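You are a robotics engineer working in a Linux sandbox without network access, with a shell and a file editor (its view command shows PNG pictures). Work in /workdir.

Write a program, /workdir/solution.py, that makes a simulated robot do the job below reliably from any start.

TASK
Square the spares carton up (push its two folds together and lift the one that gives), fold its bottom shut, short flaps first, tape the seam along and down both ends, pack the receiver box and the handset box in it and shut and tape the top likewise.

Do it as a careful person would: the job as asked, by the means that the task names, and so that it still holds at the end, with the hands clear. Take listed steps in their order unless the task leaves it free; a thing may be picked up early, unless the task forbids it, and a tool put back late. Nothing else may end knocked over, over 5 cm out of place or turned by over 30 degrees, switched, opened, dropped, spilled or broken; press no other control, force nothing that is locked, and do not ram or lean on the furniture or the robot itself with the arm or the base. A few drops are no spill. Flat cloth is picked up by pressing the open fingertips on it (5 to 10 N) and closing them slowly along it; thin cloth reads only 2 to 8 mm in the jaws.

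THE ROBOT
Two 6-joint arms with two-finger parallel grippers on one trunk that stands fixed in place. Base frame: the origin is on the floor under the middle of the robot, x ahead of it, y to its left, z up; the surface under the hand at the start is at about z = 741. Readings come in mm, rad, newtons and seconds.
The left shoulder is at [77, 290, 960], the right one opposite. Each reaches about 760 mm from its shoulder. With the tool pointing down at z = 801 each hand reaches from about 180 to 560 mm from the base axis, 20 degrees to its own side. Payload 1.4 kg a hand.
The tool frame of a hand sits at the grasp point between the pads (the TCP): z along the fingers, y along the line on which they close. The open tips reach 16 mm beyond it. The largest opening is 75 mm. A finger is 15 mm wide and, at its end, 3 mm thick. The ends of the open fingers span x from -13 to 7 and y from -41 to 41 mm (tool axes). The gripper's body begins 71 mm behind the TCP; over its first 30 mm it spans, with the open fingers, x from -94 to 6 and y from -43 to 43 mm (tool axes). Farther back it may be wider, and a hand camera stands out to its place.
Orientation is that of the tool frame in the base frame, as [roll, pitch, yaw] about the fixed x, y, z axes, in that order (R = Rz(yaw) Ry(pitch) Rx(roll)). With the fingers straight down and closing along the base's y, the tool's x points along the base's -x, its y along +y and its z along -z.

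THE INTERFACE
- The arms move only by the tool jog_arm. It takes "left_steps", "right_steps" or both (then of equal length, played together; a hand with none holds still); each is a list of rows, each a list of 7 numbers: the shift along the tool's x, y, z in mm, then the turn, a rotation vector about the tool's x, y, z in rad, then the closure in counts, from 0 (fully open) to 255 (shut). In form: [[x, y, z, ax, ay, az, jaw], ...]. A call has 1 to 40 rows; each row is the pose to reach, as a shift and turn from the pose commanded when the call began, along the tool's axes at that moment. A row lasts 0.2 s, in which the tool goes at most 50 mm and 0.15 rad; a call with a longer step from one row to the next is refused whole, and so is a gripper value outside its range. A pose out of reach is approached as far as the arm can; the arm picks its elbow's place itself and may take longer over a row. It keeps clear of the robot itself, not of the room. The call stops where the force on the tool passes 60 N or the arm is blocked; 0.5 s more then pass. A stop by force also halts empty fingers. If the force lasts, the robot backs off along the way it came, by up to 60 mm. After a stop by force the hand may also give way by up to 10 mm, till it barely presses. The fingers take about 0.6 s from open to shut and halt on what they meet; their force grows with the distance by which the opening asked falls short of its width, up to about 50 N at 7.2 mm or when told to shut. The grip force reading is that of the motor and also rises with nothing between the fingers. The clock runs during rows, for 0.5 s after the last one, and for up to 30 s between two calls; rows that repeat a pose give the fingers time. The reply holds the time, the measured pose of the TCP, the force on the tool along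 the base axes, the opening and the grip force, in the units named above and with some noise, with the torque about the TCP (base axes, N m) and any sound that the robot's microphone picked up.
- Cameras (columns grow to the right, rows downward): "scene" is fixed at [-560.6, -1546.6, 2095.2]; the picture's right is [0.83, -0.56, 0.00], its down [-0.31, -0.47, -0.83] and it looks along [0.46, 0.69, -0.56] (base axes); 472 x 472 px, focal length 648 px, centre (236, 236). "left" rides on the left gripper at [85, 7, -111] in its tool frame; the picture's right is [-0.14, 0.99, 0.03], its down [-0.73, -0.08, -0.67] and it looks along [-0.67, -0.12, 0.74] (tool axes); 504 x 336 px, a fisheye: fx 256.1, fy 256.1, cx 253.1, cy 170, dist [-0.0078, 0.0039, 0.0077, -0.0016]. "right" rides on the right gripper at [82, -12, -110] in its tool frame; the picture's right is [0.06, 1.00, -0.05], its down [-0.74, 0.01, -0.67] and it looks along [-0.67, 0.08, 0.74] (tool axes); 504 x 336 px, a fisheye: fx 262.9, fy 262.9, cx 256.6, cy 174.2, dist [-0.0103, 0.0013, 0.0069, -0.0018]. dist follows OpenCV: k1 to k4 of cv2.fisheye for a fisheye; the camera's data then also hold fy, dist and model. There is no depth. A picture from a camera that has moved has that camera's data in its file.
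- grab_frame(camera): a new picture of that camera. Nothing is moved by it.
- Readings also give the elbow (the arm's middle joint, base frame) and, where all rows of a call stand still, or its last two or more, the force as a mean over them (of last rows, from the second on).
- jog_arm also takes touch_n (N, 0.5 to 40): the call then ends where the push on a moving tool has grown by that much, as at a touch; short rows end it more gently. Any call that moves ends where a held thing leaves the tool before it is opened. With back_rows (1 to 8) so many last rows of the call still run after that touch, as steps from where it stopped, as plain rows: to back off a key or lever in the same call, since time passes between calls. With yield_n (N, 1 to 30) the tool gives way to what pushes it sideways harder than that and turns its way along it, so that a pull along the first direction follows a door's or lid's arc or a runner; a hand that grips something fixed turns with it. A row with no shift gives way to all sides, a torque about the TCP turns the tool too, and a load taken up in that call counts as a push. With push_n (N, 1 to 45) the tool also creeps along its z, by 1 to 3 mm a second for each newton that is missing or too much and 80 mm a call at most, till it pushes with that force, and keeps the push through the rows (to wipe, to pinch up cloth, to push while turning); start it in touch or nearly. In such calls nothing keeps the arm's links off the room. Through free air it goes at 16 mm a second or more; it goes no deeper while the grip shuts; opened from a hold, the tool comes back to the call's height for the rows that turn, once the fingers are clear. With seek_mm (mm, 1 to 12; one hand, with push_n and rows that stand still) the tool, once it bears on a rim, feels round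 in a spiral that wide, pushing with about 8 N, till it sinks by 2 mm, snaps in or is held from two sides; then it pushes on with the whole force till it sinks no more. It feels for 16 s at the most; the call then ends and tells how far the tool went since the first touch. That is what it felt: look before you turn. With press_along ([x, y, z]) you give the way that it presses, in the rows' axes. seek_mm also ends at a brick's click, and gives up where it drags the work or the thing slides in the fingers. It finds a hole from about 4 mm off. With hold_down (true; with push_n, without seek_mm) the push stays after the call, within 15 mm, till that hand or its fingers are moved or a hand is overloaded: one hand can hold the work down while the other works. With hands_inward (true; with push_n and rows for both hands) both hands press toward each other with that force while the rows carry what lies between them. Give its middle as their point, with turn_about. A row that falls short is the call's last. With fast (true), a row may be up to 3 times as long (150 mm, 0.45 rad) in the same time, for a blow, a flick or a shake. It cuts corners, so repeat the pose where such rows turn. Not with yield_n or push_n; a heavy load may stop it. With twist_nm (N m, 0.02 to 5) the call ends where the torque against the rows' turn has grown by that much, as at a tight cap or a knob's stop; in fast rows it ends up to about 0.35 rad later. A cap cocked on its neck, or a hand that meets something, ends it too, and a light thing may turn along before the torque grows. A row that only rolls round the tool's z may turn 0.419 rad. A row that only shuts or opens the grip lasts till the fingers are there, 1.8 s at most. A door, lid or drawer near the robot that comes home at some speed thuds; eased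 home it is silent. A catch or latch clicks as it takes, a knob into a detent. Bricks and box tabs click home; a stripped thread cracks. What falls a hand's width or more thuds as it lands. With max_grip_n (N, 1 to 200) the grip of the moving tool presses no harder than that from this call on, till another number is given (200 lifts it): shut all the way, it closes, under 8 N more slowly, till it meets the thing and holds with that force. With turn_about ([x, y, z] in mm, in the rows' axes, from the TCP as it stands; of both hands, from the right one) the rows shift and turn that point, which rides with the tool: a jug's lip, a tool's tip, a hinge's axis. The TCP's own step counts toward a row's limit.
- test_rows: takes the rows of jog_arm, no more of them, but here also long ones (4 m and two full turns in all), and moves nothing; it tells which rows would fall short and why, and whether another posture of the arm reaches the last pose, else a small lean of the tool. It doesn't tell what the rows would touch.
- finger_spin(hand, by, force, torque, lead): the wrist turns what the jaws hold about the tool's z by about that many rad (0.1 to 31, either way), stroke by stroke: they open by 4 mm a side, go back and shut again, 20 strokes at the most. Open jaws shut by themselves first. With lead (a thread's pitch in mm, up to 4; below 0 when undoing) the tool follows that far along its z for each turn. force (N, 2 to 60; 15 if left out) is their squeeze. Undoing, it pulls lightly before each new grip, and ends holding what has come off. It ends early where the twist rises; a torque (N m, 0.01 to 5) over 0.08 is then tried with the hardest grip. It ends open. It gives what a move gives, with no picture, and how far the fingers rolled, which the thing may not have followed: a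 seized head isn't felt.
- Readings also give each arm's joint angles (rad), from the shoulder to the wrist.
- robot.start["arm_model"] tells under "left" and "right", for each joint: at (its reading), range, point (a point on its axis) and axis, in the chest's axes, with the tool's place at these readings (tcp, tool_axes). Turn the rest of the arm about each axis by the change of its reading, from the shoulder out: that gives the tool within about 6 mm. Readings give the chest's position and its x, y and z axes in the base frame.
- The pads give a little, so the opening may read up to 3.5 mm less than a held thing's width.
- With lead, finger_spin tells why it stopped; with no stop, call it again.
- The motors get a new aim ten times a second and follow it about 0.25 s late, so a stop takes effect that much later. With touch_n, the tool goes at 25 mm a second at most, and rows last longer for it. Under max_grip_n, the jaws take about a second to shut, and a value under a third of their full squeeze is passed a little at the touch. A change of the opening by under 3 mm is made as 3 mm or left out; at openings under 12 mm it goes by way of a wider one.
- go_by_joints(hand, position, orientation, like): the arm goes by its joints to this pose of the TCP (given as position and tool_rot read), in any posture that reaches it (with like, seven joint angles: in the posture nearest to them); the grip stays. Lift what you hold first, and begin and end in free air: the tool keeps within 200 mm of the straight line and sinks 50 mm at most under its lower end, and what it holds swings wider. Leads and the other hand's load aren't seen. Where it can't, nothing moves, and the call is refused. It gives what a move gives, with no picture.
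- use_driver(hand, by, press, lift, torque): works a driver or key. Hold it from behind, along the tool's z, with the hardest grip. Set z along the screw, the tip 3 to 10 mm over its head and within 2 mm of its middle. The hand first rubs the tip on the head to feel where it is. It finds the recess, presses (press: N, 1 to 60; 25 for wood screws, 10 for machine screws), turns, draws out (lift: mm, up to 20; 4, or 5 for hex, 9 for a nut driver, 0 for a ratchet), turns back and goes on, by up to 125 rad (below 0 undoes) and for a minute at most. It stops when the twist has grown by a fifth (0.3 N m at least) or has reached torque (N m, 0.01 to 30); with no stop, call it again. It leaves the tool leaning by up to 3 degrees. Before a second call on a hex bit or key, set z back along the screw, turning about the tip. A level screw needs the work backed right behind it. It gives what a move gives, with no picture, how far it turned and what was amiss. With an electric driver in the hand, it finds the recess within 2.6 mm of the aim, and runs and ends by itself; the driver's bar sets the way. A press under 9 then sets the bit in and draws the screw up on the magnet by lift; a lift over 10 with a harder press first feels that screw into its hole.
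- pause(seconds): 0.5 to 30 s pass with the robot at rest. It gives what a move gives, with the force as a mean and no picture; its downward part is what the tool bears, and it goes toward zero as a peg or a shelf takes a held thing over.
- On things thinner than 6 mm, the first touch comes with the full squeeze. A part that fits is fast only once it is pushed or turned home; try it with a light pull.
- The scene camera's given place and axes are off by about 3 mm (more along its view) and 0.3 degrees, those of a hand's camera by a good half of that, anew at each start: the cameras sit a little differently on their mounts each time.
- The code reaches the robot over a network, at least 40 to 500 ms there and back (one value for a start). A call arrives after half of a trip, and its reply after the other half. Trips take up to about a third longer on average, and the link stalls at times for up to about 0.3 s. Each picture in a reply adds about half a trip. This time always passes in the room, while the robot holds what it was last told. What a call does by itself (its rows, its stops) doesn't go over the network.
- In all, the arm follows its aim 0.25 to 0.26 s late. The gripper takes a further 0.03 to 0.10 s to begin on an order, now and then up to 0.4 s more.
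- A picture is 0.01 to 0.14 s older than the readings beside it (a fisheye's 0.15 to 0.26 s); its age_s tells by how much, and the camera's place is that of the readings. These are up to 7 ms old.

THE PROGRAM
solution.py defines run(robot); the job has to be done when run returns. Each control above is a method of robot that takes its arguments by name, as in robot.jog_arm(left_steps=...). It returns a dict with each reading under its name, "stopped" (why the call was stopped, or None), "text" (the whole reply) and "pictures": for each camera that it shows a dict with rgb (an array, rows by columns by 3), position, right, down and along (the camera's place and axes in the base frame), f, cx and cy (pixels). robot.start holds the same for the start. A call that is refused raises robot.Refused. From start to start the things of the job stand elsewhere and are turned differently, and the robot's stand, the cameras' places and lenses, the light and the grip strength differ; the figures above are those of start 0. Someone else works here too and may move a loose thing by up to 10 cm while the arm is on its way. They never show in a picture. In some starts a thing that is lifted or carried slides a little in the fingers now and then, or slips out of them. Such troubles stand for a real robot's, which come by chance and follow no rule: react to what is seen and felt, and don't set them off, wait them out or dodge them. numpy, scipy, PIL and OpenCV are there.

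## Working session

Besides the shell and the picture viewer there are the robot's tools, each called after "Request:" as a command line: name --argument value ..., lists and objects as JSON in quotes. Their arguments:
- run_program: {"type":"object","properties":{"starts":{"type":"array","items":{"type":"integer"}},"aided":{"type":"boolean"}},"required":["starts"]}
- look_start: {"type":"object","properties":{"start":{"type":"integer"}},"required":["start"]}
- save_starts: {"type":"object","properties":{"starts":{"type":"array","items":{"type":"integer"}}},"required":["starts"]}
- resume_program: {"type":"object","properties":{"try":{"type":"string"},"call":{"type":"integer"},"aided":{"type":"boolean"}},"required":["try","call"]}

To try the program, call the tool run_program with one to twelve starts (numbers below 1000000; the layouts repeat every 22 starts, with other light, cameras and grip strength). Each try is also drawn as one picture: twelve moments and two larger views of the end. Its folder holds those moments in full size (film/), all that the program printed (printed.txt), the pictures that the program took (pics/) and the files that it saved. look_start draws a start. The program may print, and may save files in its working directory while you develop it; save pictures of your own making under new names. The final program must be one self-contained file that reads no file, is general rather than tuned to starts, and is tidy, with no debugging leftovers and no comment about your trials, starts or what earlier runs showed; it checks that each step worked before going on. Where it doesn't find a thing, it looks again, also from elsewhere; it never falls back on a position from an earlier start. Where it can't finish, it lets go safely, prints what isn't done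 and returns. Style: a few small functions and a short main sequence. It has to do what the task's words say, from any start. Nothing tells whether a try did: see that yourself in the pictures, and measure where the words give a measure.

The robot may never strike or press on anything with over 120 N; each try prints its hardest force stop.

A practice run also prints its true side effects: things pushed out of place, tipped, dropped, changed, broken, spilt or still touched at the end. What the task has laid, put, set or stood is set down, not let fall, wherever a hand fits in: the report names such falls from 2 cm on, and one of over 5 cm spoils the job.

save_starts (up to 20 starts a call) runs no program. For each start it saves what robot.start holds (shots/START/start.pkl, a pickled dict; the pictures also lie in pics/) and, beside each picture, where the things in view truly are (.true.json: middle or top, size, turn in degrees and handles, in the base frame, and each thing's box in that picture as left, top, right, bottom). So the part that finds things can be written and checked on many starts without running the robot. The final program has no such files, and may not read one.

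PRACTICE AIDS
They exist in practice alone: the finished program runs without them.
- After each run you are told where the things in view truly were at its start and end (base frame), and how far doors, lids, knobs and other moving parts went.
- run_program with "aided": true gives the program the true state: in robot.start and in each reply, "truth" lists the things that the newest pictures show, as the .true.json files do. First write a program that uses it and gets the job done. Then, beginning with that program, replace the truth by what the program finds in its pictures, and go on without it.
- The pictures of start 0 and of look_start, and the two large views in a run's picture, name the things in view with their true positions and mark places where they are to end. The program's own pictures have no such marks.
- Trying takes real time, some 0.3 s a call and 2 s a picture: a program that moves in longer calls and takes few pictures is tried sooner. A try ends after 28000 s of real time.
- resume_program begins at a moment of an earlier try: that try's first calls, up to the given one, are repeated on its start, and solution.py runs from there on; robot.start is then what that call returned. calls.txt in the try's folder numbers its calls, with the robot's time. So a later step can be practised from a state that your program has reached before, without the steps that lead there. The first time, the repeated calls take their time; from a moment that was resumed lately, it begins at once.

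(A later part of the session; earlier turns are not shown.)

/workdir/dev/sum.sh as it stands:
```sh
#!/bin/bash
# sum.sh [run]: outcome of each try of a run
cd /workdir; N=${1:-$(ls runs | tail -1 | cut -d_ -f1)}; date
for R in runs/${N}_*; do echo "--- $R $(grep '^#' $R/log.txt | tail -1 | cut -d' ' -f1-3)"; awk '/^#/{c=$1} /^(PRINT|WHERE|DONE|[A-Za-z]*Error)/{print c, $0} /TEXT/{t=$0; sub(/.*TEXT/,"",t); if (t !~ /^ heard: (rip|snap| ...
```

Request:
run_program --starts '[89,93,103,113,138,141,144,146,148,149]' --aided true

```text
start 89: the program ran to its end; ended at 1203 s after 446 calls; force stops 0; side effects: none; picture: runs/113_start89/film.png
truly, at the start (base frame, mm): receiver box middle [657.0, 108.0, 766.0], turned 4.0 degrees; spares carton inside top [499.0, -37.0, 822.0], turned -137.0 degrees; handset box middle [475.0, 170.0, 763.0], turned 89.0 degrees; spares carton back bottom flap middle [369.0, -102.0, 759.0], turned to 0.0 degrees (shut 90.0, open 0.0); spares carton right bottom flap middle [349.0, -125.0, 753.0], turned to -0.0 degrees (shut 90.0, open 0.0); spares carton back wall middle [427.0, -165.0, 759.0], turned to 178.0 degrees (shut 90.0, open 0.0); spares carton right wall middle [405.0, -186.0, 753.0], turned to 2.0 degrees (shut 90.0, open 0.0); spares carton left bottom flap middle [496.0, 11.0, 757.0], turned to 0.0 degrees (shut 90.0, open 0.0); spares carton front bottom flap middle [471.0, -7.0, 750.0], turned to 0.0 degrees (shut 90.0, open 0.0); spares carton right top flap middle [462.0, -246.0, 753.0], turned to -0.0 degrees (shut 90.0, open 0.0); spares carton back top flap middle [486.0, -228.0, 759.0], turned to 0.0 degrees (shut 90.0, open 0.0); spares carton left wall middle [552.0, -49.0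, 757.0], turned to 2.0 degrees (shut 90.0, open 0.0); spares carton front top flap middle [589.0, -133.0, 750.0], turned to 0.0 degrees (shut 90.0, open 0.0); spares carton left top flap middle [608.0, -110.0, 757.0], turned to 0.0 degrees (shut 90.0, open 0.0)
truly, at the end (base frame, mm): spares carton middle [505.0, -37.0, 801.0], turned -38.0 degrees; blue tape gun middle [625.0, -446.0, 777.0], turned -27.0 degrees; spares carton right wall middle [542.0, -159.0, 801.0], turned to 87.5 degrees (shut 90.0, open 0.0); spares carton right top flap middle [514.0, -138.0, 847.0], turned to 90.5 degrees (shut 90.0, open 0.0); spares carton back wall middle [420.0, -154.0, 801.0], turned to 92.5 degrees (shut 90.0, open 0.0); spares carton back top flap middle [443.0, -126.0, 851.0], turned to 90.3 degrees (shut 90.0, open 0.0); spares carton front top flap middle [483.0, -65.0, 851.0], turned to 90.4 degrees (shut 90.0, open 0.0); spares carton left top flap middle [412.0, -53.0, 846.0], turned to 92.1 degrees (shut 90.0, open 0.0); spares carton left wall middle [383.0, -32.0, 801.0], turned to 87.5 degrees (shut 90.0, open 0.0)
truly, parts that move: spares carton back bottom flap turns from 90 (shut) to 0 (open) degrees: 0 at the start, 0 to 90.4 on the way, 90 at the end; spares carton right bottom flap turns from 90 (shut) to 0 (open) degrees: -0 at the start, -0 to 153 on the way, 89.7 at the end; spares carton back wall turns from 90 (shut) to 0 (open) degrees: 178 at the start, 45 to 178 on the way, 92.5 at the end; spares carton right wall turns from 90 (shut) to 0 (open) degrees: 2 at the start, 2 to 135 on the way, 87.5 at the end; spares carton left bottom flap turns from 90 (shut) to 0 (open) degrees: 0 at the start, 0 to 146.2 on the way, 89.7 at the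 end; spares carton front bottom flap turns from 90 (shut) to 0 (open) degrees: 0 at the start, -0.8 to 90.4 on the way, 90 at the end; spares carton right top flap turns from 90 (shut) to 0 (open) degrees: -0 at the start, -77.6 to 143.6 on the way, 90.5 at the end; spares carton back top flap turns from 90 (shut) to 0 (open) degrees: 0 at the start, -12.7 to 90.4 on the way, 90.3 at the end

start 93: the program ran to its end; ended at 1665 s after 688 calls; force stops 0; side effects: none; picture: runs/113_start93/film.png
truly, at the start (base frame, mm): spares carton middle [544.0, -252.0, 740.0], turned -98.0 degrees; receiver box middle [484.0, -12.0, 757.0], turned 19.0 degrees; spares carton inside top [500.0, -245.0, 811.0], turned -98.0 degrees; handset box middle [663.0, 89.0, 754.0], turned -134.0 degrees; spares carton front bottom flap middle [459.0, -240.0, 740.0], turned to 0.0 degrees (shut 90.0, open 0.0); spares carton left bottom flap middle [467.0, -210.0, 746.0], turned to 0.0 degrees (shut 90.0, open 0.0); spares carton back bottom flap middle [439.0, -378.0, 749.0], turned to 0.0 degrees (shut 90.0, open 0.0); spares carton right bottom flap middle [439.0, -408.0, 742.0], turned to -0.0 degrees (shut 90.0, open 0.0); spares carton left wall middle [548.0, -222.0, 746.0], turned to 2.0 degrees (shut 90.0, open 0.0); spares carton back wall middle [524.0, -390.0, 749.0], turned to 178.0 degrees (shut 90.0, open 0.0); spares carton right wall middle [520.0, -420.0, 742.0], turned to 2.0 degrees (shut 90.0, open 0.0); spares carton left top flap middle [630.0, -234.0, 746.0], turned to 0.0 degrees (shut 90.0, open 0.0); spares carton front top flap middle [630.0, -264.0, 740.0], turned to 0.0 degrees (shut 90.0, open 0.0); spares carton back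 top flap middle [610.0, -402.0, 749.0], turned to 0.0 degrees (shut 90.0, open 0.0)
truly, at the end (base frame, mm): spares carton middle [509.0, -40.0, 790.0], turned -36.0 degrees; blue tape gun middle [632.0, -652.0, 767.0], turned -19.0 degrees
truly, parts that move: spares carton front bottom flap turns from 90 (shut) to 0 (open) degrees: 0 at the start, -0.8 to 90.4 on the way, 90 at the end; spares carton left bottom flap turns from 90 (shut) to 0 (open) degrees: 0 at the start, 0 to 149.8 on the way, 89.7 at the end; spares carton back bottom flap turns from 90 (shut) to 0 (open) degrees: 0 at the start, 0 to 90.4 on the way, 90 at the end; spares carton right bottom flap turns from 90 (shut) to 0 (open) degrees: -0 at the start, -0 to 155.8 on the way, 89.7 at the end; spares carton left wall turns from 90 (shut) to 0 (open) degrees: 2 at the start, 2 to 135 on the way, 89.2 at the end; spares carton back wall turns from 90 (shut) to 0 (open) degrees: 178 at the start, 45 to 178 on the way, 90.8 at the end; spares carton right wall turns from 90 (shut) to 0 (open) degrees: 2 at the start, 2 to 135 on the way, 89.2 at the end; spares carton left top flap turns from 90 (shut) to 0 (open) degrees: 0 at the start, -78.2 to 152.9 on the way, 92.3 at the end

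start 103: the program ran to its end; ended at 1222 s after 441 calls; force stops 0; side effects: none; picture: runs/113_start103/film.png
truly, at the start (base frame, mm): spares carton middle [449.0, -185.0, 737.0], turned -76.0 degrees; receiver box middle [375.0, 235.0, 754.0], turned 150.0 degrees; spares carton inside top [406.0, -196.0, 809.0], turned -76.0 degrees; handset box middle [457.0, 122.0, 751.0], turned 174.0 degrees; spares carton left bottom flap middle [362.0, -176.0, 743.0], turned to 0.0 degrees (shut 90.0, open 0.0); spares carton front bottom flap middle [365.0, -206.0, 737.0], turned to 0.0 degrees (shut 90.0, open 0.0); spares carton left wall middle [442.0, -156.0, 743.0], turned to 2.0 degrees (shut 90.0, open 0.0); spares carton back bottom flap middle [399.0, -342.0, 746.0], turned to 0.0 degrees (shut 90.0, open 0.0); spares carton left top flap middle [522.0, -136.0, 743.0], turned to 0.0 degrees (shut 90.0, open 0.0); spares carton back wall middle [483.0, -321.0, 746.0], turned to 178.0 degrees (shut 90.0, open 0.0); spares carton front top flap middle [533.0, -164.0, 737.0], turned to 0.0 degrees (shut 90.0, open 0.0); spares carton back top flap middle [567.0, -300.0, 746.0], turned to 0.0 degrees (shut 90.0, open 0.0)
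truly, at the end (base frame, mm): spares carton middle [504.0, -34.0, 788.0], turned -37.0 degrees; blue tape gun middle [525.0, -562.0, 764.0], turned 7.0 degrees
truly, parts that move: spares carton left bottom flap turns from 90 (shut) to 0 (open) degrees: 0 at the start, 0 to 151.6 on the way, 89.7 at the end; spares carton front bottom flap turns from 90 (shut) to 0 (open) degrees: 0 at the start, -0.6 to 90.4 on the way, 90 at the end; spares carton left wall turns from 90 (shut) to 0 (open) degrees: 2 at the start, 2 to 135 on the way, 88.7 at the end; spares carton back bottom flap turns from 90 (shut) to 0 (open) degrees: 0 at the start, 0 to 90.4 on the way, 90 at the end; spares carton left top flap turns from 90 (shut) to 0 (open) degrees: 0 at the start, -73.5 to 154.1 on the way, 93.2 at the end; spares carton back wall turns from 90 (shut) to 0 (open) degrees: 178 at the start, 45 to 178 on the way, 91.3 at the end; spares carton front top flap turns from 90 (shut) to 0 (open) degrees: 0 at the start, -10.4 to 90.5 on the way, 90.5 at the end; spares carton back top flap turns from 90 (shut) to 0 (open) degrees: 0 at the start, -12 to 90.5 on the way, 90.4 at the end

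start 113: the program ran to its end; ended at 1715 s after 710 calls; force stops 0; side effects: none; picture: runs/113_start113/film.png
truly, at the start (base frame, mm): spares carton middle [496.0, -247.0, 746.0], turned -101.0 degrees; receiver box middle [484.0, -4.0, 762.0], turned -72.0 degrees; spares carton inside top [452.0, -238.0, 818.0], turned -101.0 degrees; handset box middle [613.0, 5.0, 759.0], turned 144.0 degrees; spares carton back bottom flap middle [385.0, -368.0, 755.0], turned to 0.0 degrees (shut 90.0, open 0.0); spares carton front bottom flap middle [411.0, -231.0, 746.0], turned to 0.0 degrees (shut 90.0, open 0.0); spares carton right bottom flap middle [384.0, -398.0, 748.0], turned to -0.0 degrees (shut 90.0, open 0.0); spares carton left bottom flap middle [421.0, -202.0, 752.0], turned to 0.0 degrees (shut 90.0, open 0.0); spares carton back wall middle [470.0, -384.0, 755.0], turned to 178.0 degrees (shut 90.0, open 0.0); spares carton left wall middle [502.0, -217.0, 752.0], turned to 2.0 degrees (shut 90.0, open 0.0); spares carton back top flap middle [555.0, -400.0, 755.0], turned to 0.0 degrees (shut 90.0, open 0.0); spares carton left top flap middle [583.0, -233.0, 752.0], turned to 0.0 degrees (shut 90.0, open 0.0); spares carton front top flap middle [581.0, -263.0, 746.0], turned to 0.0 degrees (shut 90.0, open 0.0)
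truly, at the end (base frame, mm): spares carton middle [484.0, -20.0, 797.0], turned -36.0 degrees; blue tape gun middle [597.0, -672.0, 773.0], turned -16.0 degrees
truly, parts that move: spares carton back bottom flap turns from 90 (shut) to 0 (open) degrees: 0 at the start, 0 to 90.6 on the way, 90 at the end; spares carton front bottom flap turns from 90 (shut) to 0 (open) degrees: 0 at the start, -1.4 to 90.5 on the way, 90 at the end; spares carton right bottom flap turns from 90 (shut) to 0 (open) degrees: -0 at the start, -0 to 163 on the way, 89.7 at the end; spares carton left bottom flap turns from 90 (shut) to 0 (open) degrees: 0 at the start, 0 to 155.5 on the way, 89.7 at the end; spares carton back wall turns from 90 (shut) to 0 (open) degrees: 178 at the start, 45 to 178 on the way, 92.1 at the end; spares carton left wall turns from 90 (shut) to 0 (open) degrees: 2 at the start, 2 to 135 on the way, 87.9 at the end; spares carton back top flap turns from 90 (shut) to 0 (open) degrees: 0 at the start, -12.3 to 90.4 on the way, 90.4 at the end; spares carton left top flap turns from 90 (shut) to 0 (open) degrees: 0 at the start, -71.2 to 154.3 on the way, 93.3 at the end

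start 138: the program ran to its end; ended at 1415 s after 563 calls; force stops 0; side effects: none; picture: runs/113_start138/film.png
truly, at the start (base frame, mm): spares carton middle [492.0, -257.0, 735.0], turned -92.0 degrees; receiver box middle [612.0, -33.0, 752.0], turned 74.0 degrees; spares carton inside top [448.0, -255.0, 807.0], turned -92.0 degrees; handset box middle [620.0, 138.0, 749.0], turned 0.0 degrees; spares carton left bottom flap middle [411.0, -223.0, 741.0], turned to 0.0 degrees (shut 90.0, open 0.0); spares carton front bottom flap middle [406.0, -253.0, 735.0], turned to 0.0 degrees (shut 90.0, open 0.0); spares carton back bottom flap middle [400.0, -393.0, 744.0], turned to 0.0 degrees (shut 90.0, open 0.0); spares carton left wall middle [493.0, -226.0, 741.0], turned to 2.0 degrees (shut 90.0, open 0.0); spares carton back wall middle [486.0, -396.0, 744.0], turned to 178.0 degrees (shut 90.0, open 0.0); spares carton left top flap middle [576.0, -230.0, 741.0], turned to 0.0 degrees (shut 90.0, open 0.0); spares carton front top flap middle [578.0, -260.0, 735.0], turned to 0.0 degrees (shut 90.0, open 0.0); spares carton back top flap middle [573.0, -400.0, 744.0], turned to 0.0 degrees (shut 90.0, open 0.0)
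truly, at the end (base frame, mm): spares carton middle [503.0, -31.0, 786.0], turned -33.0 degrees; blue tape gun middle [647.0, -668.0, 762.0], turned 74.0 degrees
truly, parts that move: spares carton left bottom flap turns from 90 (shut) to 0 (open) degrees: 0 at the start, 0 to 148 on the way, 89.7 at the end; spares carton front bottom flap turns from 90 (shut) to 0 (open) degrees: 0 at the start, -1.2 to 90.4 on the way, 90 at the end; spares carton back bottom flap turns from 90 (shut) to 0 (open) degrees: 0 at the start, 0 to 90.5 on the way, 90 at the end; spares carton left wall turns from 90 (shut) to 0 (open) degrees: 2 at the start, 2 to 135 on the way, 87.2 at the end; spares carton back wall turns from 90 (shut) to 0 (open) degrees: 178 at the start, 45 to 178 on the way, 92.8 at the end; spares carton left top flap turns from 90 (shut) to 0 (open) degrees: 0 at the start, -77.3 to 149.7 on the way, 90.3 at the end; spares carton front top flap turns from 90 (shut) to 0 (open) degrees: 0 at the start, -9.2 to 90.3 on the way, 90.3 at the end; spares carton back top flap turns from 90 (shut) to 0 (open) degrees: 0 at the start, -11.8 to 90.4 on the way, 90.3 at the end

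start 141: the program ran to its end; ended at 1282 s after 442 calls; force stops 0; side effects: none; picture: runs/113_start141/film.png
truly, at the start (base frame, mm): spares carton middle [450.0, -85.0, 744.0], turned -69.0 degrees; receiver box middle [386.0, 134.0, 759.0], turned -41.0 degrees; spares carton inside top [408.0, -101.0, 816.0], turned -69.0 degrees; handset box middle [598.0, 100.0, 756.0], turned 53.0 degrees; spares carton front bottom flap middle [369.0, -116.0, 744.0], turned to 0.0 degrees (shut 90.0, open 0.0); spares carton back bottom flap middle [420.0, -247.0, 753.0], turned to 0.0 degrees (shut 90.0, open 0.0); spares carton left bottom flap middle [362.0, -87.0, 750.0], turned to 0.0 degrees (shut 90.0, open 0.0); spares carton right bottom flap middle [435.0, -273.0, 746.0], turned to -0.0 degrees (shut 90.0, open 0.0); spares carton back wall middle [501.0, -215.0, 753.0], turned to 178.0 degrees (shut 90.0, open 0.0); spares carton left wall middle [439.0, -57.0, 750.0], turned to 2.0 degrees (shut 90.0, open 0.0); spares carton right wall middle [512.0, -243.0, 746.0], turned to 2.0 degrees (shut 90.0, open 0.0); spares carton left top flap middle [515.0, -27.0, 750.0], turned to 0.0 degrees (shut 90.0, open 0.0); spares carton front top flap middle [530.0, -53.0, 744.0], turned to 0.0 degrees (shut 90.0, open 0.0); spares carton back top flap middle [581.0, -184.0, 753.0], turned to 0.0 degrees (shut 90.0, open 0.0); spares carton right top flap middle [588.0, -213.0, 746.0], turned to -0.0 degrees (shut 90.0, open 0.0); blue tape gun middle [591.0, -473.0, 771.0], turned -16.0 degrees
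truly, at the end (base frame, mm): spares carton middle [506.0, -31.0, 795.0], turned -37.0 degrees; blue tape gun middle [593.0, -472.0, 771.0], turned -16.0 degrees; spares carton back wall middle [425.0, -150.0, 795.0], turned to 92.8 degrees (shut 90.0, open 0.0); spares carton right wall middle [547.0, -152.0, 795.0], turned to 87.2 degrees (shut 90.0, open 0.0); spares carton right top flap middle [518.0, -132.0, 841.0], turned to 90.1 degrees (shut 90.0, open 0.0); spares carton back top flap middle [446.0, -121.0, 845.0], turned to 90.3 degrees (shut 90.0, open 0.0); spares carton front top flap middle [484.0, -60.0, 845.0], turned to 90.3 degrees (shut 90.0, open 0.0); spares carton left top flap middle [413.0, -50.0, 841.0], turned to 90.8 degrees (shut 90.0, open 0.0)
truly, parts that move: spares carton front bottom flap turns from 90 (shut) to 0 (open) degrees: 0 at the start, -0.7 to 90.4 on the way, 90 at the end; spares carton back bottom flap turns from 90 (shut) to 0 (open) degrees: 0 at the start, 0 to 90.5 on the way, 90 at the end; spares carton left bottom flap turns from 90 (shut) to 0 (open) degrees: 0 at the start, 0 to 150.7 on the way, 89.7 at the end; spares carton right bottom flap turns from 90 (shut) to 0 (open) degrees: -0 at the start, -0.1 to 160.9 on the way, 89.7 at the end; spares carton back wall turns from 90 (shut) to 0 (open) degrees: 178 at the start, 45 to 178 on the way, 92.8 at the end; spares carton left wall turns from 90 (shut) to 0 (open) degrees: 2 at the start, 2 to 135 on the way, 87.2 at the end; spares carton right wall turns from 90 (shut) to 0 (open) degrees: 2 at the start, 2 to 135 on the way, 87.2 at the end; spares carton left top flap turns from 90 (shut) to 0 (open) degrees: 0 at the start, -75.3 to 150.3 on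 the way, 90.8 at the end

start 144: the program ran to its end; ended at 1416 s after 568 calls; force stops 0; side effects: none; picture: runs/113_start144/film.png
truly, at the start (base frame, mm): spares carton middle [524.0, -95.0, 732.0], turned -111.0 degrees; receiver box middle [343.0, 121.0, 747.0], turned 98.0 degrees; spares carton inside top [483.0, -78.0, 804.0], turned -111.0 degrees; handset box middle [472.0, 122.0, 745.0], turned 85.0 degrees; spares carton back bottom flap middle [393.0, -194.0, 741.0], turned to 0.0 degrees (shut 90.0, open 0.0); spares carton right bottom flap middle [386.0, -223.0, 735.0], turned to -0.0 degrees (shut 90.0, open 0.0); spares carton back wall middle [474.0, -225.0, 741.0], turned to 178.0 degrees (shut 90.0, open 0.0); spares carton right wall middle [463.0, -253.0, 735.0], turned to 2.0 degrees (shut 90.0, open 0.0); spares carton front bottom flap middle [444.0, -63.0, 732.0], turned to 0.0 degrees (shut 90.0, open 0.0); spares carton left bottom flap middle [459.0, -37.0, 738.0], turned to 0.0 degrees (shut 90.0, open 0.0); spares carton left wall middle [535.0, -67.0, 738.0], turned to 2.0 degrees (shut 90.0, open 0.0); spares carton back top flap middle [554.0, -256.0, 741.0], turned to 0.0 degrees (shut 90.0, open 0.0); spares carton front top flap middle [605.0, -126.0, 732.0], turned to 0.0 degrees (shut 90.0, open 0.0); spares carton left top flap middle [612.0, -97.0, 738.0], turned to 0.0 degrees (shut 90.0, open 0.0); blue tape gun middle [518.0, -531.0, 759.0], turned 52.0 degrees
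truly, at the end (base frame, mm): spares carton middle [506.0, -29.0, 783.0], turned -37.0 degrees; blue tape gun middle [542.0, -537.0, 759.0], turned 53.0 degrees
truly, parts that move: spares carton back bottom flap turns from 90 (shut) to 0 (open) degrees: 0 at the start, 0 to 90.4 on the way, 90.3 at the end; spares carton right bottom flap turns from 90 (shut) to 0 (open) degrees: -0 at the start, -0 to 150.4 on the way, 89.7 at the end; spares carton back wall turns from 90 (shut) to 0 (open) degrees: 178 at the start, 45 to 178 on the way, 92.3 at the end; spares carton right wall turns from 90 (shut) to 0 (open) degrees: 2 at the start, 2 to 135 on the way, 87.7 at the end; spares carton front bottom flap turns from 90 (shut) to 0 (open) degrees: 0 at the start, -0.9 to 90.5 on the way, 90.1 at the end; spares carton left bottom flap turns from 90 (shut) to 0 (open) degrees: 0 at the start, 0 to 154.5 on the way, 89.7 at the end; spares carton left wall turns from 90 (shut) to 0 (open) degrees: 2 at the start, 2 to 135 on the way, 87.7 at the end; spares carton back top flap turns from 90 (shut) to 0 (open) degrees: 0 at the start, -11.9 to 90.4 on the way, 90.3 at the end

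start 146: the program ran to its end; ended at 1402 s after 535 calls; force stops 0; side effects: none; picture: runs/113_start146/film.png
truly, at the start (base frame, mm): receiver box middle [475.0, 101.0, 751.0], turned -59.0 degrees; spares carton inside top [383.0, -64.0, 806.0], turned -108.0 degrees; handset box middle [638.0, 96.0, 748.0], turned -160.0 degrees; spares carton back bottom flap middle [300.0, -185.0, 743.0], turned to 0.0 degrees (shut 90.0, open 0.0); spares carton left bottom flap middle [356.0, -24.0, 740.0], turned to 0.0 degrees (shut 90.0, open 0.0); spares carton front bottom flap middle [343.0, -51.0, 734.0], turned to 0.0 degrees (shut 90.0, open 0.0); spares carton back wall middle [383.0, -211.0, 743.0], turned to 178.0 degrees (shut 90.0, open 0.0); spares carton left wall middle [434.0, -49.0, 740.0], turned to 2.0 degrees (shut 90.0, open 0.0); spares carton back top flap middle [465.0, -237.0, 743.0], turned to 0.0 degrees (shut 90.0, open 0.0); spares carton front top flap middle [507.0, -104.0, 734.0], turned to 0.0 degrees (shut 90.0, open 0.0); spares carton left top flap middle [513.0, -74.0, 740.0], turned to 0.0 degrees (shut 90.0, open 0.0)
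truly, at the end (base frame, mm): spares carton middle [506.0, -29.0, 785.0], turned -40.0 degrees; blue tape gun middle [479.0, -535.0, 761.0], turned 45.0 degrees
truly, parts that move: spares carton back bottom flap turns from 90 (shut) to 0 (open) degrees: 0 at the start, 0 to 90.5 on the way, 90 at the end; spares carton left bottom flap turns from 90 (shut) to 0 (open) degrees: 0 at the start, 0 to 155.6 on the way, 89.7 at the end; spares carton front bottom flap turns from 90 (shut) to 0 (open) degrees: 0 at the start, -0.5 to 90.5 on the way, 90 at the end; spares carton back wall turns from 90 (shut) to 0 (open) degrees: 178 at the start, 45 to 178 on the way, 91.2 at the end; spares carton left wall turns from 90 (shut) to 0 (open) degrees: 2 at the start, 2 to 135 on the way, 88.8 at the end; spares carton back top flap turns from 90 (shut) to 0 (open) degrees: 0 at the start, -11.5 to 90.4 on the way, 90.3 at the end; spares carton front top flap turns from 90 (shut) to 0 (open) degrees: 0 at the start, -8.5 to 90.3 on the way, 90.3 at the end; spares carton left top flap turns from 90 (shut) to 0 (open) degrees: 0 at the start, -76.4 to 146.9 on the way, 90.2 at the end

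start 148: the program ran to its end; ended at 1294 s after 443 calls; force stops 0; side effects: none; picture: runs/113_start148/film.png
truly, at the start (base frame, mm): spares carton middle [378.0, -114.0, 748.0], turned -26.0 degrees; receiver box middle [277.0, 82.0, 764.0], turned 80.0 degrees; spares carton inside top [359.0, -154.0, 819.0], turned -26.0 degrees; handset box middle [429.0, 195.0, 761.0], turned -11.0 degrees; spares carton left bottom flap middle [316.0, -176.0, 754.0], turned to 0.0 degrees (shut 90.0, open 0.0); spares carton front bottom flap middle [341.0, -192.0, 748.0], turned to 0.0 degrees (shut 90.0, open 0.0); spares carton left wall middle [351.0, -101.0, 754.0], turned to 2.0 degrees (shut 90.0, open 0.0); spares carton left top flap middle [387.0, -27.0, 754.0], turned to 0.0 degrees (shut 90.0, open 0.0); spares carton back bottom flap middle [467.0, -252.0, 756.0], turned to 0.0 degrees (shut 90.0, open 0.0); spares carton front top flap middle [416.0, -36.0, 748.0], turned to 0.0 degrees (shut 90.0, open 0.0); spares carton back wall middle [505.0, -175.0, 756.0], turned to 178.0 degrees (shut 90.0, open 0.0); spares carton back top flap middle [542.0, -97.0, 756.0], turned to 0.0 degrees (shut 90.0, open 0.0); blue tape gun middle [580.0, -513.0, 775.0], turned 46.0 degrees
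truly, at the end (base frame, mm): spares carton middle [507.0, -35.0, 798.0], turned -36.0 degrees; blue tape gun middle [586.0, -510.0, 775.0], turned 48.0 degrees; spares carton right wall middle [550.0, -155.0, 798.0], turned to 87.2 degrees (shut 90.0, open 0.0); spares carton back wall middle [428.0, -155.0, 798.0], turned to 92.8 degrees (shut 90.0, open 0.0); spares carton back top flap middle [449.0, -126.0, 849.0], turned to 90.3 degrees (shut 90.0, open 0.0)
truly, parts that move: spares carton left bottom flap turns from 90 (shut) to 0 (open) degrees: 0 at the start, 0 to 147.2 on the way, 89.7 at the end; spares carton front bottom flap turns from 90 (shut) to 0 (open) degrees: 0 at the start, -0.7 to 90.4 on the way, 90 at the end; spares carton left wall turns from 90 (shut) to 0 (open) degrees: 2 at the start, 2 to 135 on the way, 87.2 at the end; spares carton left top flap turns from 90 (shut) to 0 (open) degrees: 0 at the start, -75.8 to 148.7 on the way, 90.2 at the end; spares carton back bottom flap turns from 90 (shut) to 0 (open) degrees: 0 at the start, 0 to 90.4 on the way, 90 at the end; spares carton front top flap turns from 90 (shut) to 0 (open) degrees: 0 at the start, -9.5 to 90.3 on the way, 90.3 at the end; spares carton back wall turns from 90 (shut) to 0 (open) degrees: 178 at the start, 45 to 178 on the way, 92.8 at the end; spares carton back top flap turns from 90 (shut) to 0 (open) degrees: 0 at the start, -11.7 to 90.4 on the way, 90.3 at the end

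start 149: the program ran to its end; ended at 1622 s after 530 calls; force stops 0; side effects: none; picture: runs/113_start149/film.png
truly, at the start (base frame, mm): receiver box middle [656.0, 91.0, 764.0], turned 177.0 degrees; spares carton inside top [430.0, -89.0, 820.0], turned -122.0 degrees; handset box middle [401.0, 180.0, 761.0], turned 81.0 degrees; spares carton back bottom flap middle [321.0, -186.0, 757.0], turned to 0.0 degrees (shut 90.0, open 0.0); spares carton back wall middle [394.0, -231.0, 757.0], turned to 178.0 degrees (shut 90.0, open 0.0); spares carton right bottom flap middle [308.0, -213.0, 750.0], turned to -0.0 degrees (shut 90.0, open 0.0); spares carton right wall middle [378.0, -257.0, 750.0], turned to 2.0 degrees (shut 90.0, open 0.0); spares carton front bottom flap middle [394.0, -67.0, 748.0], turned to 0.0 degrees (shut 90.0, open 0.0); spares carton back top flap middle [467.0, -277.0, 757.0], turned to 0.0 degrees (shut 90.0, open 0.0); spares carton left bottom flap middle [413.0, -43.0, 754.0], turned to 0.0 degrees (shut 90.0, open 0.0); spares carton right top flap middle [448.0, -300.0, 750.0], turned to -0.0 degrees (shut 90.0, open 0.0); spares carton left wall middle [483.0, -87.0, 754.0], turned to 2.0 degrees (shut 90.0, open 0.0); spares carton front top flap middle [541.0, -158.0, 748.0], turned to 0.0 degrees (shut 90.0, open 0.0); spares carton left top flap middle [554.0, -130.0, 754.0], turned to 0.0 degrees (shut 90.0, open 0.0); blue tape gun middle [503.0, -539.0, 775.0], turned 76.0 degrees
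truly, at the end (base frame, mm): spares carton middle [509.0, -41.0, 799.0], turned -35.0 degrees; blue tape gun middle [501.0, -536.0, 775.0], turned 78.0 degrees
truly, parts that move: spares carton back bottom flap turns from 90 (shut) to 0 (open) degrees: 0 at the start, 0 to 90.6 on the way, 90 at the end; spares carton back wall turns from 90 (shut) to 0 (open) degrees: 178 at the start, 45 to 178 on the way, 92.2 at the end; spares carton right bottom flap turns from 90 (shut) to 0 (open) degrees: -0 at the start, -0 to 164.3 on the way, 89.7 at the end; spares carton right wall turns from 90 (shut) to 0 (open) degrees: 2 at the start, 2 to 135 on the way, 87.8 at the end; spares carton front bottom flap turns from 90 (shut) to 0 (open) degrees: 0 at the start, -0.9 to 90.5 on the way, 90 at the end; spares carton back top flap turns from 90 (shut) to 0 (open) degrees: 0 at the start, -11.2 to 90.4 on the way, 90.3 at the end; spares carton left bottom flap turns from 90 (shut) to 0 (open) degrees: 0 at the start, 0 to 147.5 on the way, 89.8 at the end; spares carton right top flap turns from 90 (shut) to 0 (open) degrees: -0 at the start, -73.9 to 141.1 on the way, 90.5 at the end
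```

```bash
cd /workdir && cat > dev/u.sh <<'EOF'
#!/bin/bash
/workdir/dev/sum.sh $1 | grep -v "stops so far: [0-9]*, the hardest at [0-9]* N$" | grep -v "WHERE\|a move was stopped" | sed 's/PRINT Trouble: //; s/; the commanded.*//' | cut -c1-110
EOF
chmod +x dev/u.sh; dev/u.sh 113
```

```text
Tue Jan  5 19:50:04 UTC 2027
--- runs/113_start103 #439 release 1221
#439 DONE 360 MB
--- runs/113_start113 #708 release 1715
#205 the tape gun sits badly in the fingers.
#509 the tape gun has slipped in the fingers.
#598 the tape gun has slipped in the fingers.
#708 DONE 507 MB
--- runs/113_start138 #561 release 1415
#441 the tape gun has slipped in the fingers.
#561 DONE 450 MB
--- runs/113_start141 #440 release 1281
#440 DONE 360 MB
--- runs/113_start144 #566 release 1415
#57 carry  stopped in row 4 (left hand): the held thing left the tool
#375 the handset box is not where it was.
#566 DONE 435 MB
--- runs/113_start146 #533 release 1401
#301 lay_in  the left forearm leant on something, up to 9 N
#409 put  stopped in row 5 (right hand): the held thing left the tool
#533 DONE 414 MB
--- runs/113_start148 #441 release 1292
#441 DONE 363 MB
--- runs/113_start149 #528 release 1620
#210 the tape gun has slipped in the fingers.
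#528 DONE 407 MB
--- runs/113_start89 #444 release 1203
#444 DONE 363 MB
--- runs/113_start93 #686 release 1665
#221 the tape gun has slipped in the fingers.
#289 lay_tape  stopped in row 3 (right hand): the held thing left the tool
#368 the tape gun has slipped in the fingers.
#530 lay_in  the left forearm leant on something, up to 4 N
#686 DONE 473 MB
```

```bash
cd /workdir && ls dev && cat dev/final.sh && wc -l dev/*.py | tail -40
```

```text
## after run 112 (dev/bak3 = before these)
paw (draw by top; gun out of reach, boxes touching), fetch_gun, low gun path via NOSE_DOWN, is_taped = max over cameras, let_go opens +20, flipped grip back 32. dev/s.sh run from to = short log. Start numbers used up to 153.
ALL22
PARTS
all.sh
ba.py
ba2.py
ba3.py
ba4.py
ba5.py
ba6.py
ba7.py
ba8.py
ba9.py
bak1
bak2
bak3
base0.py
build.py
cam.py
camerr.py
coll.py
dev.py
dry.py
ed.py
final.sh
final_v2.py
find.py
fits.sh
genposes.py
geo.py
go.sh
gun0.py
gunk.py
handle.py
job.py
job_old.py
kin.py
last.sh
layouts.py
lib.py
log.txt
m.py
m_all.py
m_cal.py
m_inspect.py
m_long.py
m_square.py
m_tumble.py
mk.py
motion.py
motion_old.py
pic.py
plot.py
s.sh
see.py
sheet.py
show.sh
sum.sh
t.py
t1.py
t10.py
t11.py
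t12.py
t13.py
t14.py
t15.py
t16.py
t17.py
t18.py
t19.py
t2.py
t20.py
t21.py
t22.py
t23.py
t24.py
t25.py
t26.py
t27.py
t28.py
t29.py
t3.py
t30.py
t31.py
t32.py
t33.py
t34.py
t35.py
t36.py
t37.py
t38.py
t39.py
t4.py
t40.py
t41.py
t42.py
t43.py
t44.py
t45.py
t46.py
t47.py
t48.py
t49.py
t5.py
t50.py
t51.py
t52.py
t53.py
t54.py
t55.py
t56.py
t57.py
t58.py
t59.py
t6.py
t60.py
t61.py
t7.py
t8.py
t9.py
tapek.py
u.sh
x1.py
zoom.py
#!/bin/bash
# build the tidy final file
cd /workdir/dev; cat $(cat PARTS) | sed 's/; tr(rig)//; s/raise Trouble(f"the {self.side} hand cannot reach .*/raise Trouble(f"the {self.side} hand cannot reach that far")/' > ../solution.py
python3 -c "import ast;ast.parse(open('/workdir/solution.py').read())"; wc -l ../solution.py; awk 'length>130' ../solution.py | wc -l
     7 dev/t32.py
    25 dev/t33.py
     6 dev/t34.py
    13 dev/t35.py
    13 dev/t36.py
    15 dev/t37.py
    11 dev/t38.py
    12 dev/t39.py
    16 dev/t4.py
     8 dev/t40.py
    19 dev/t41.py
    11 dev/t42.py
     9 dev/t43.py
    10 dev/t44.py
    10 dev/t45.py
     4 dev/t46.py
    28 dev/t47.py
    17 dev/t48.py
    23 dev/t49.py
     8 dev/t5.py
    12 dev/t50.py
    26 dev/t51.py
     9 dev/t52.py
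    22 dev/t53.py
    19 dev/t54.py
    30 dev/t55.py
     4 dev/t56.py
     8 dev/t57.py
    15 dev/t58.py
     5 dev/t59.py
    34 dev/t6.py
    26 dev/t60.py
    22 dev/t61.py
    39 dev/t7.py
    31 dev/t8.py
    19 dev/t9.py
    31 dev/tapek.py
    61 dev/x1.py
     7 dev/zoom.py
  5309 total
```

```bash
cd /workdir && ls runs | tail -14 && grep -n "SEAT\|slipped\|sits badly" runs/113_*/printed.txt | head -80
```

```text
109_start141
110_start141
111_start141
112_start148
113_start103
113_start113
113_start138
113_start141
113_start144
113_start146
113_start148
113_start149
113_start89
113_start93
```

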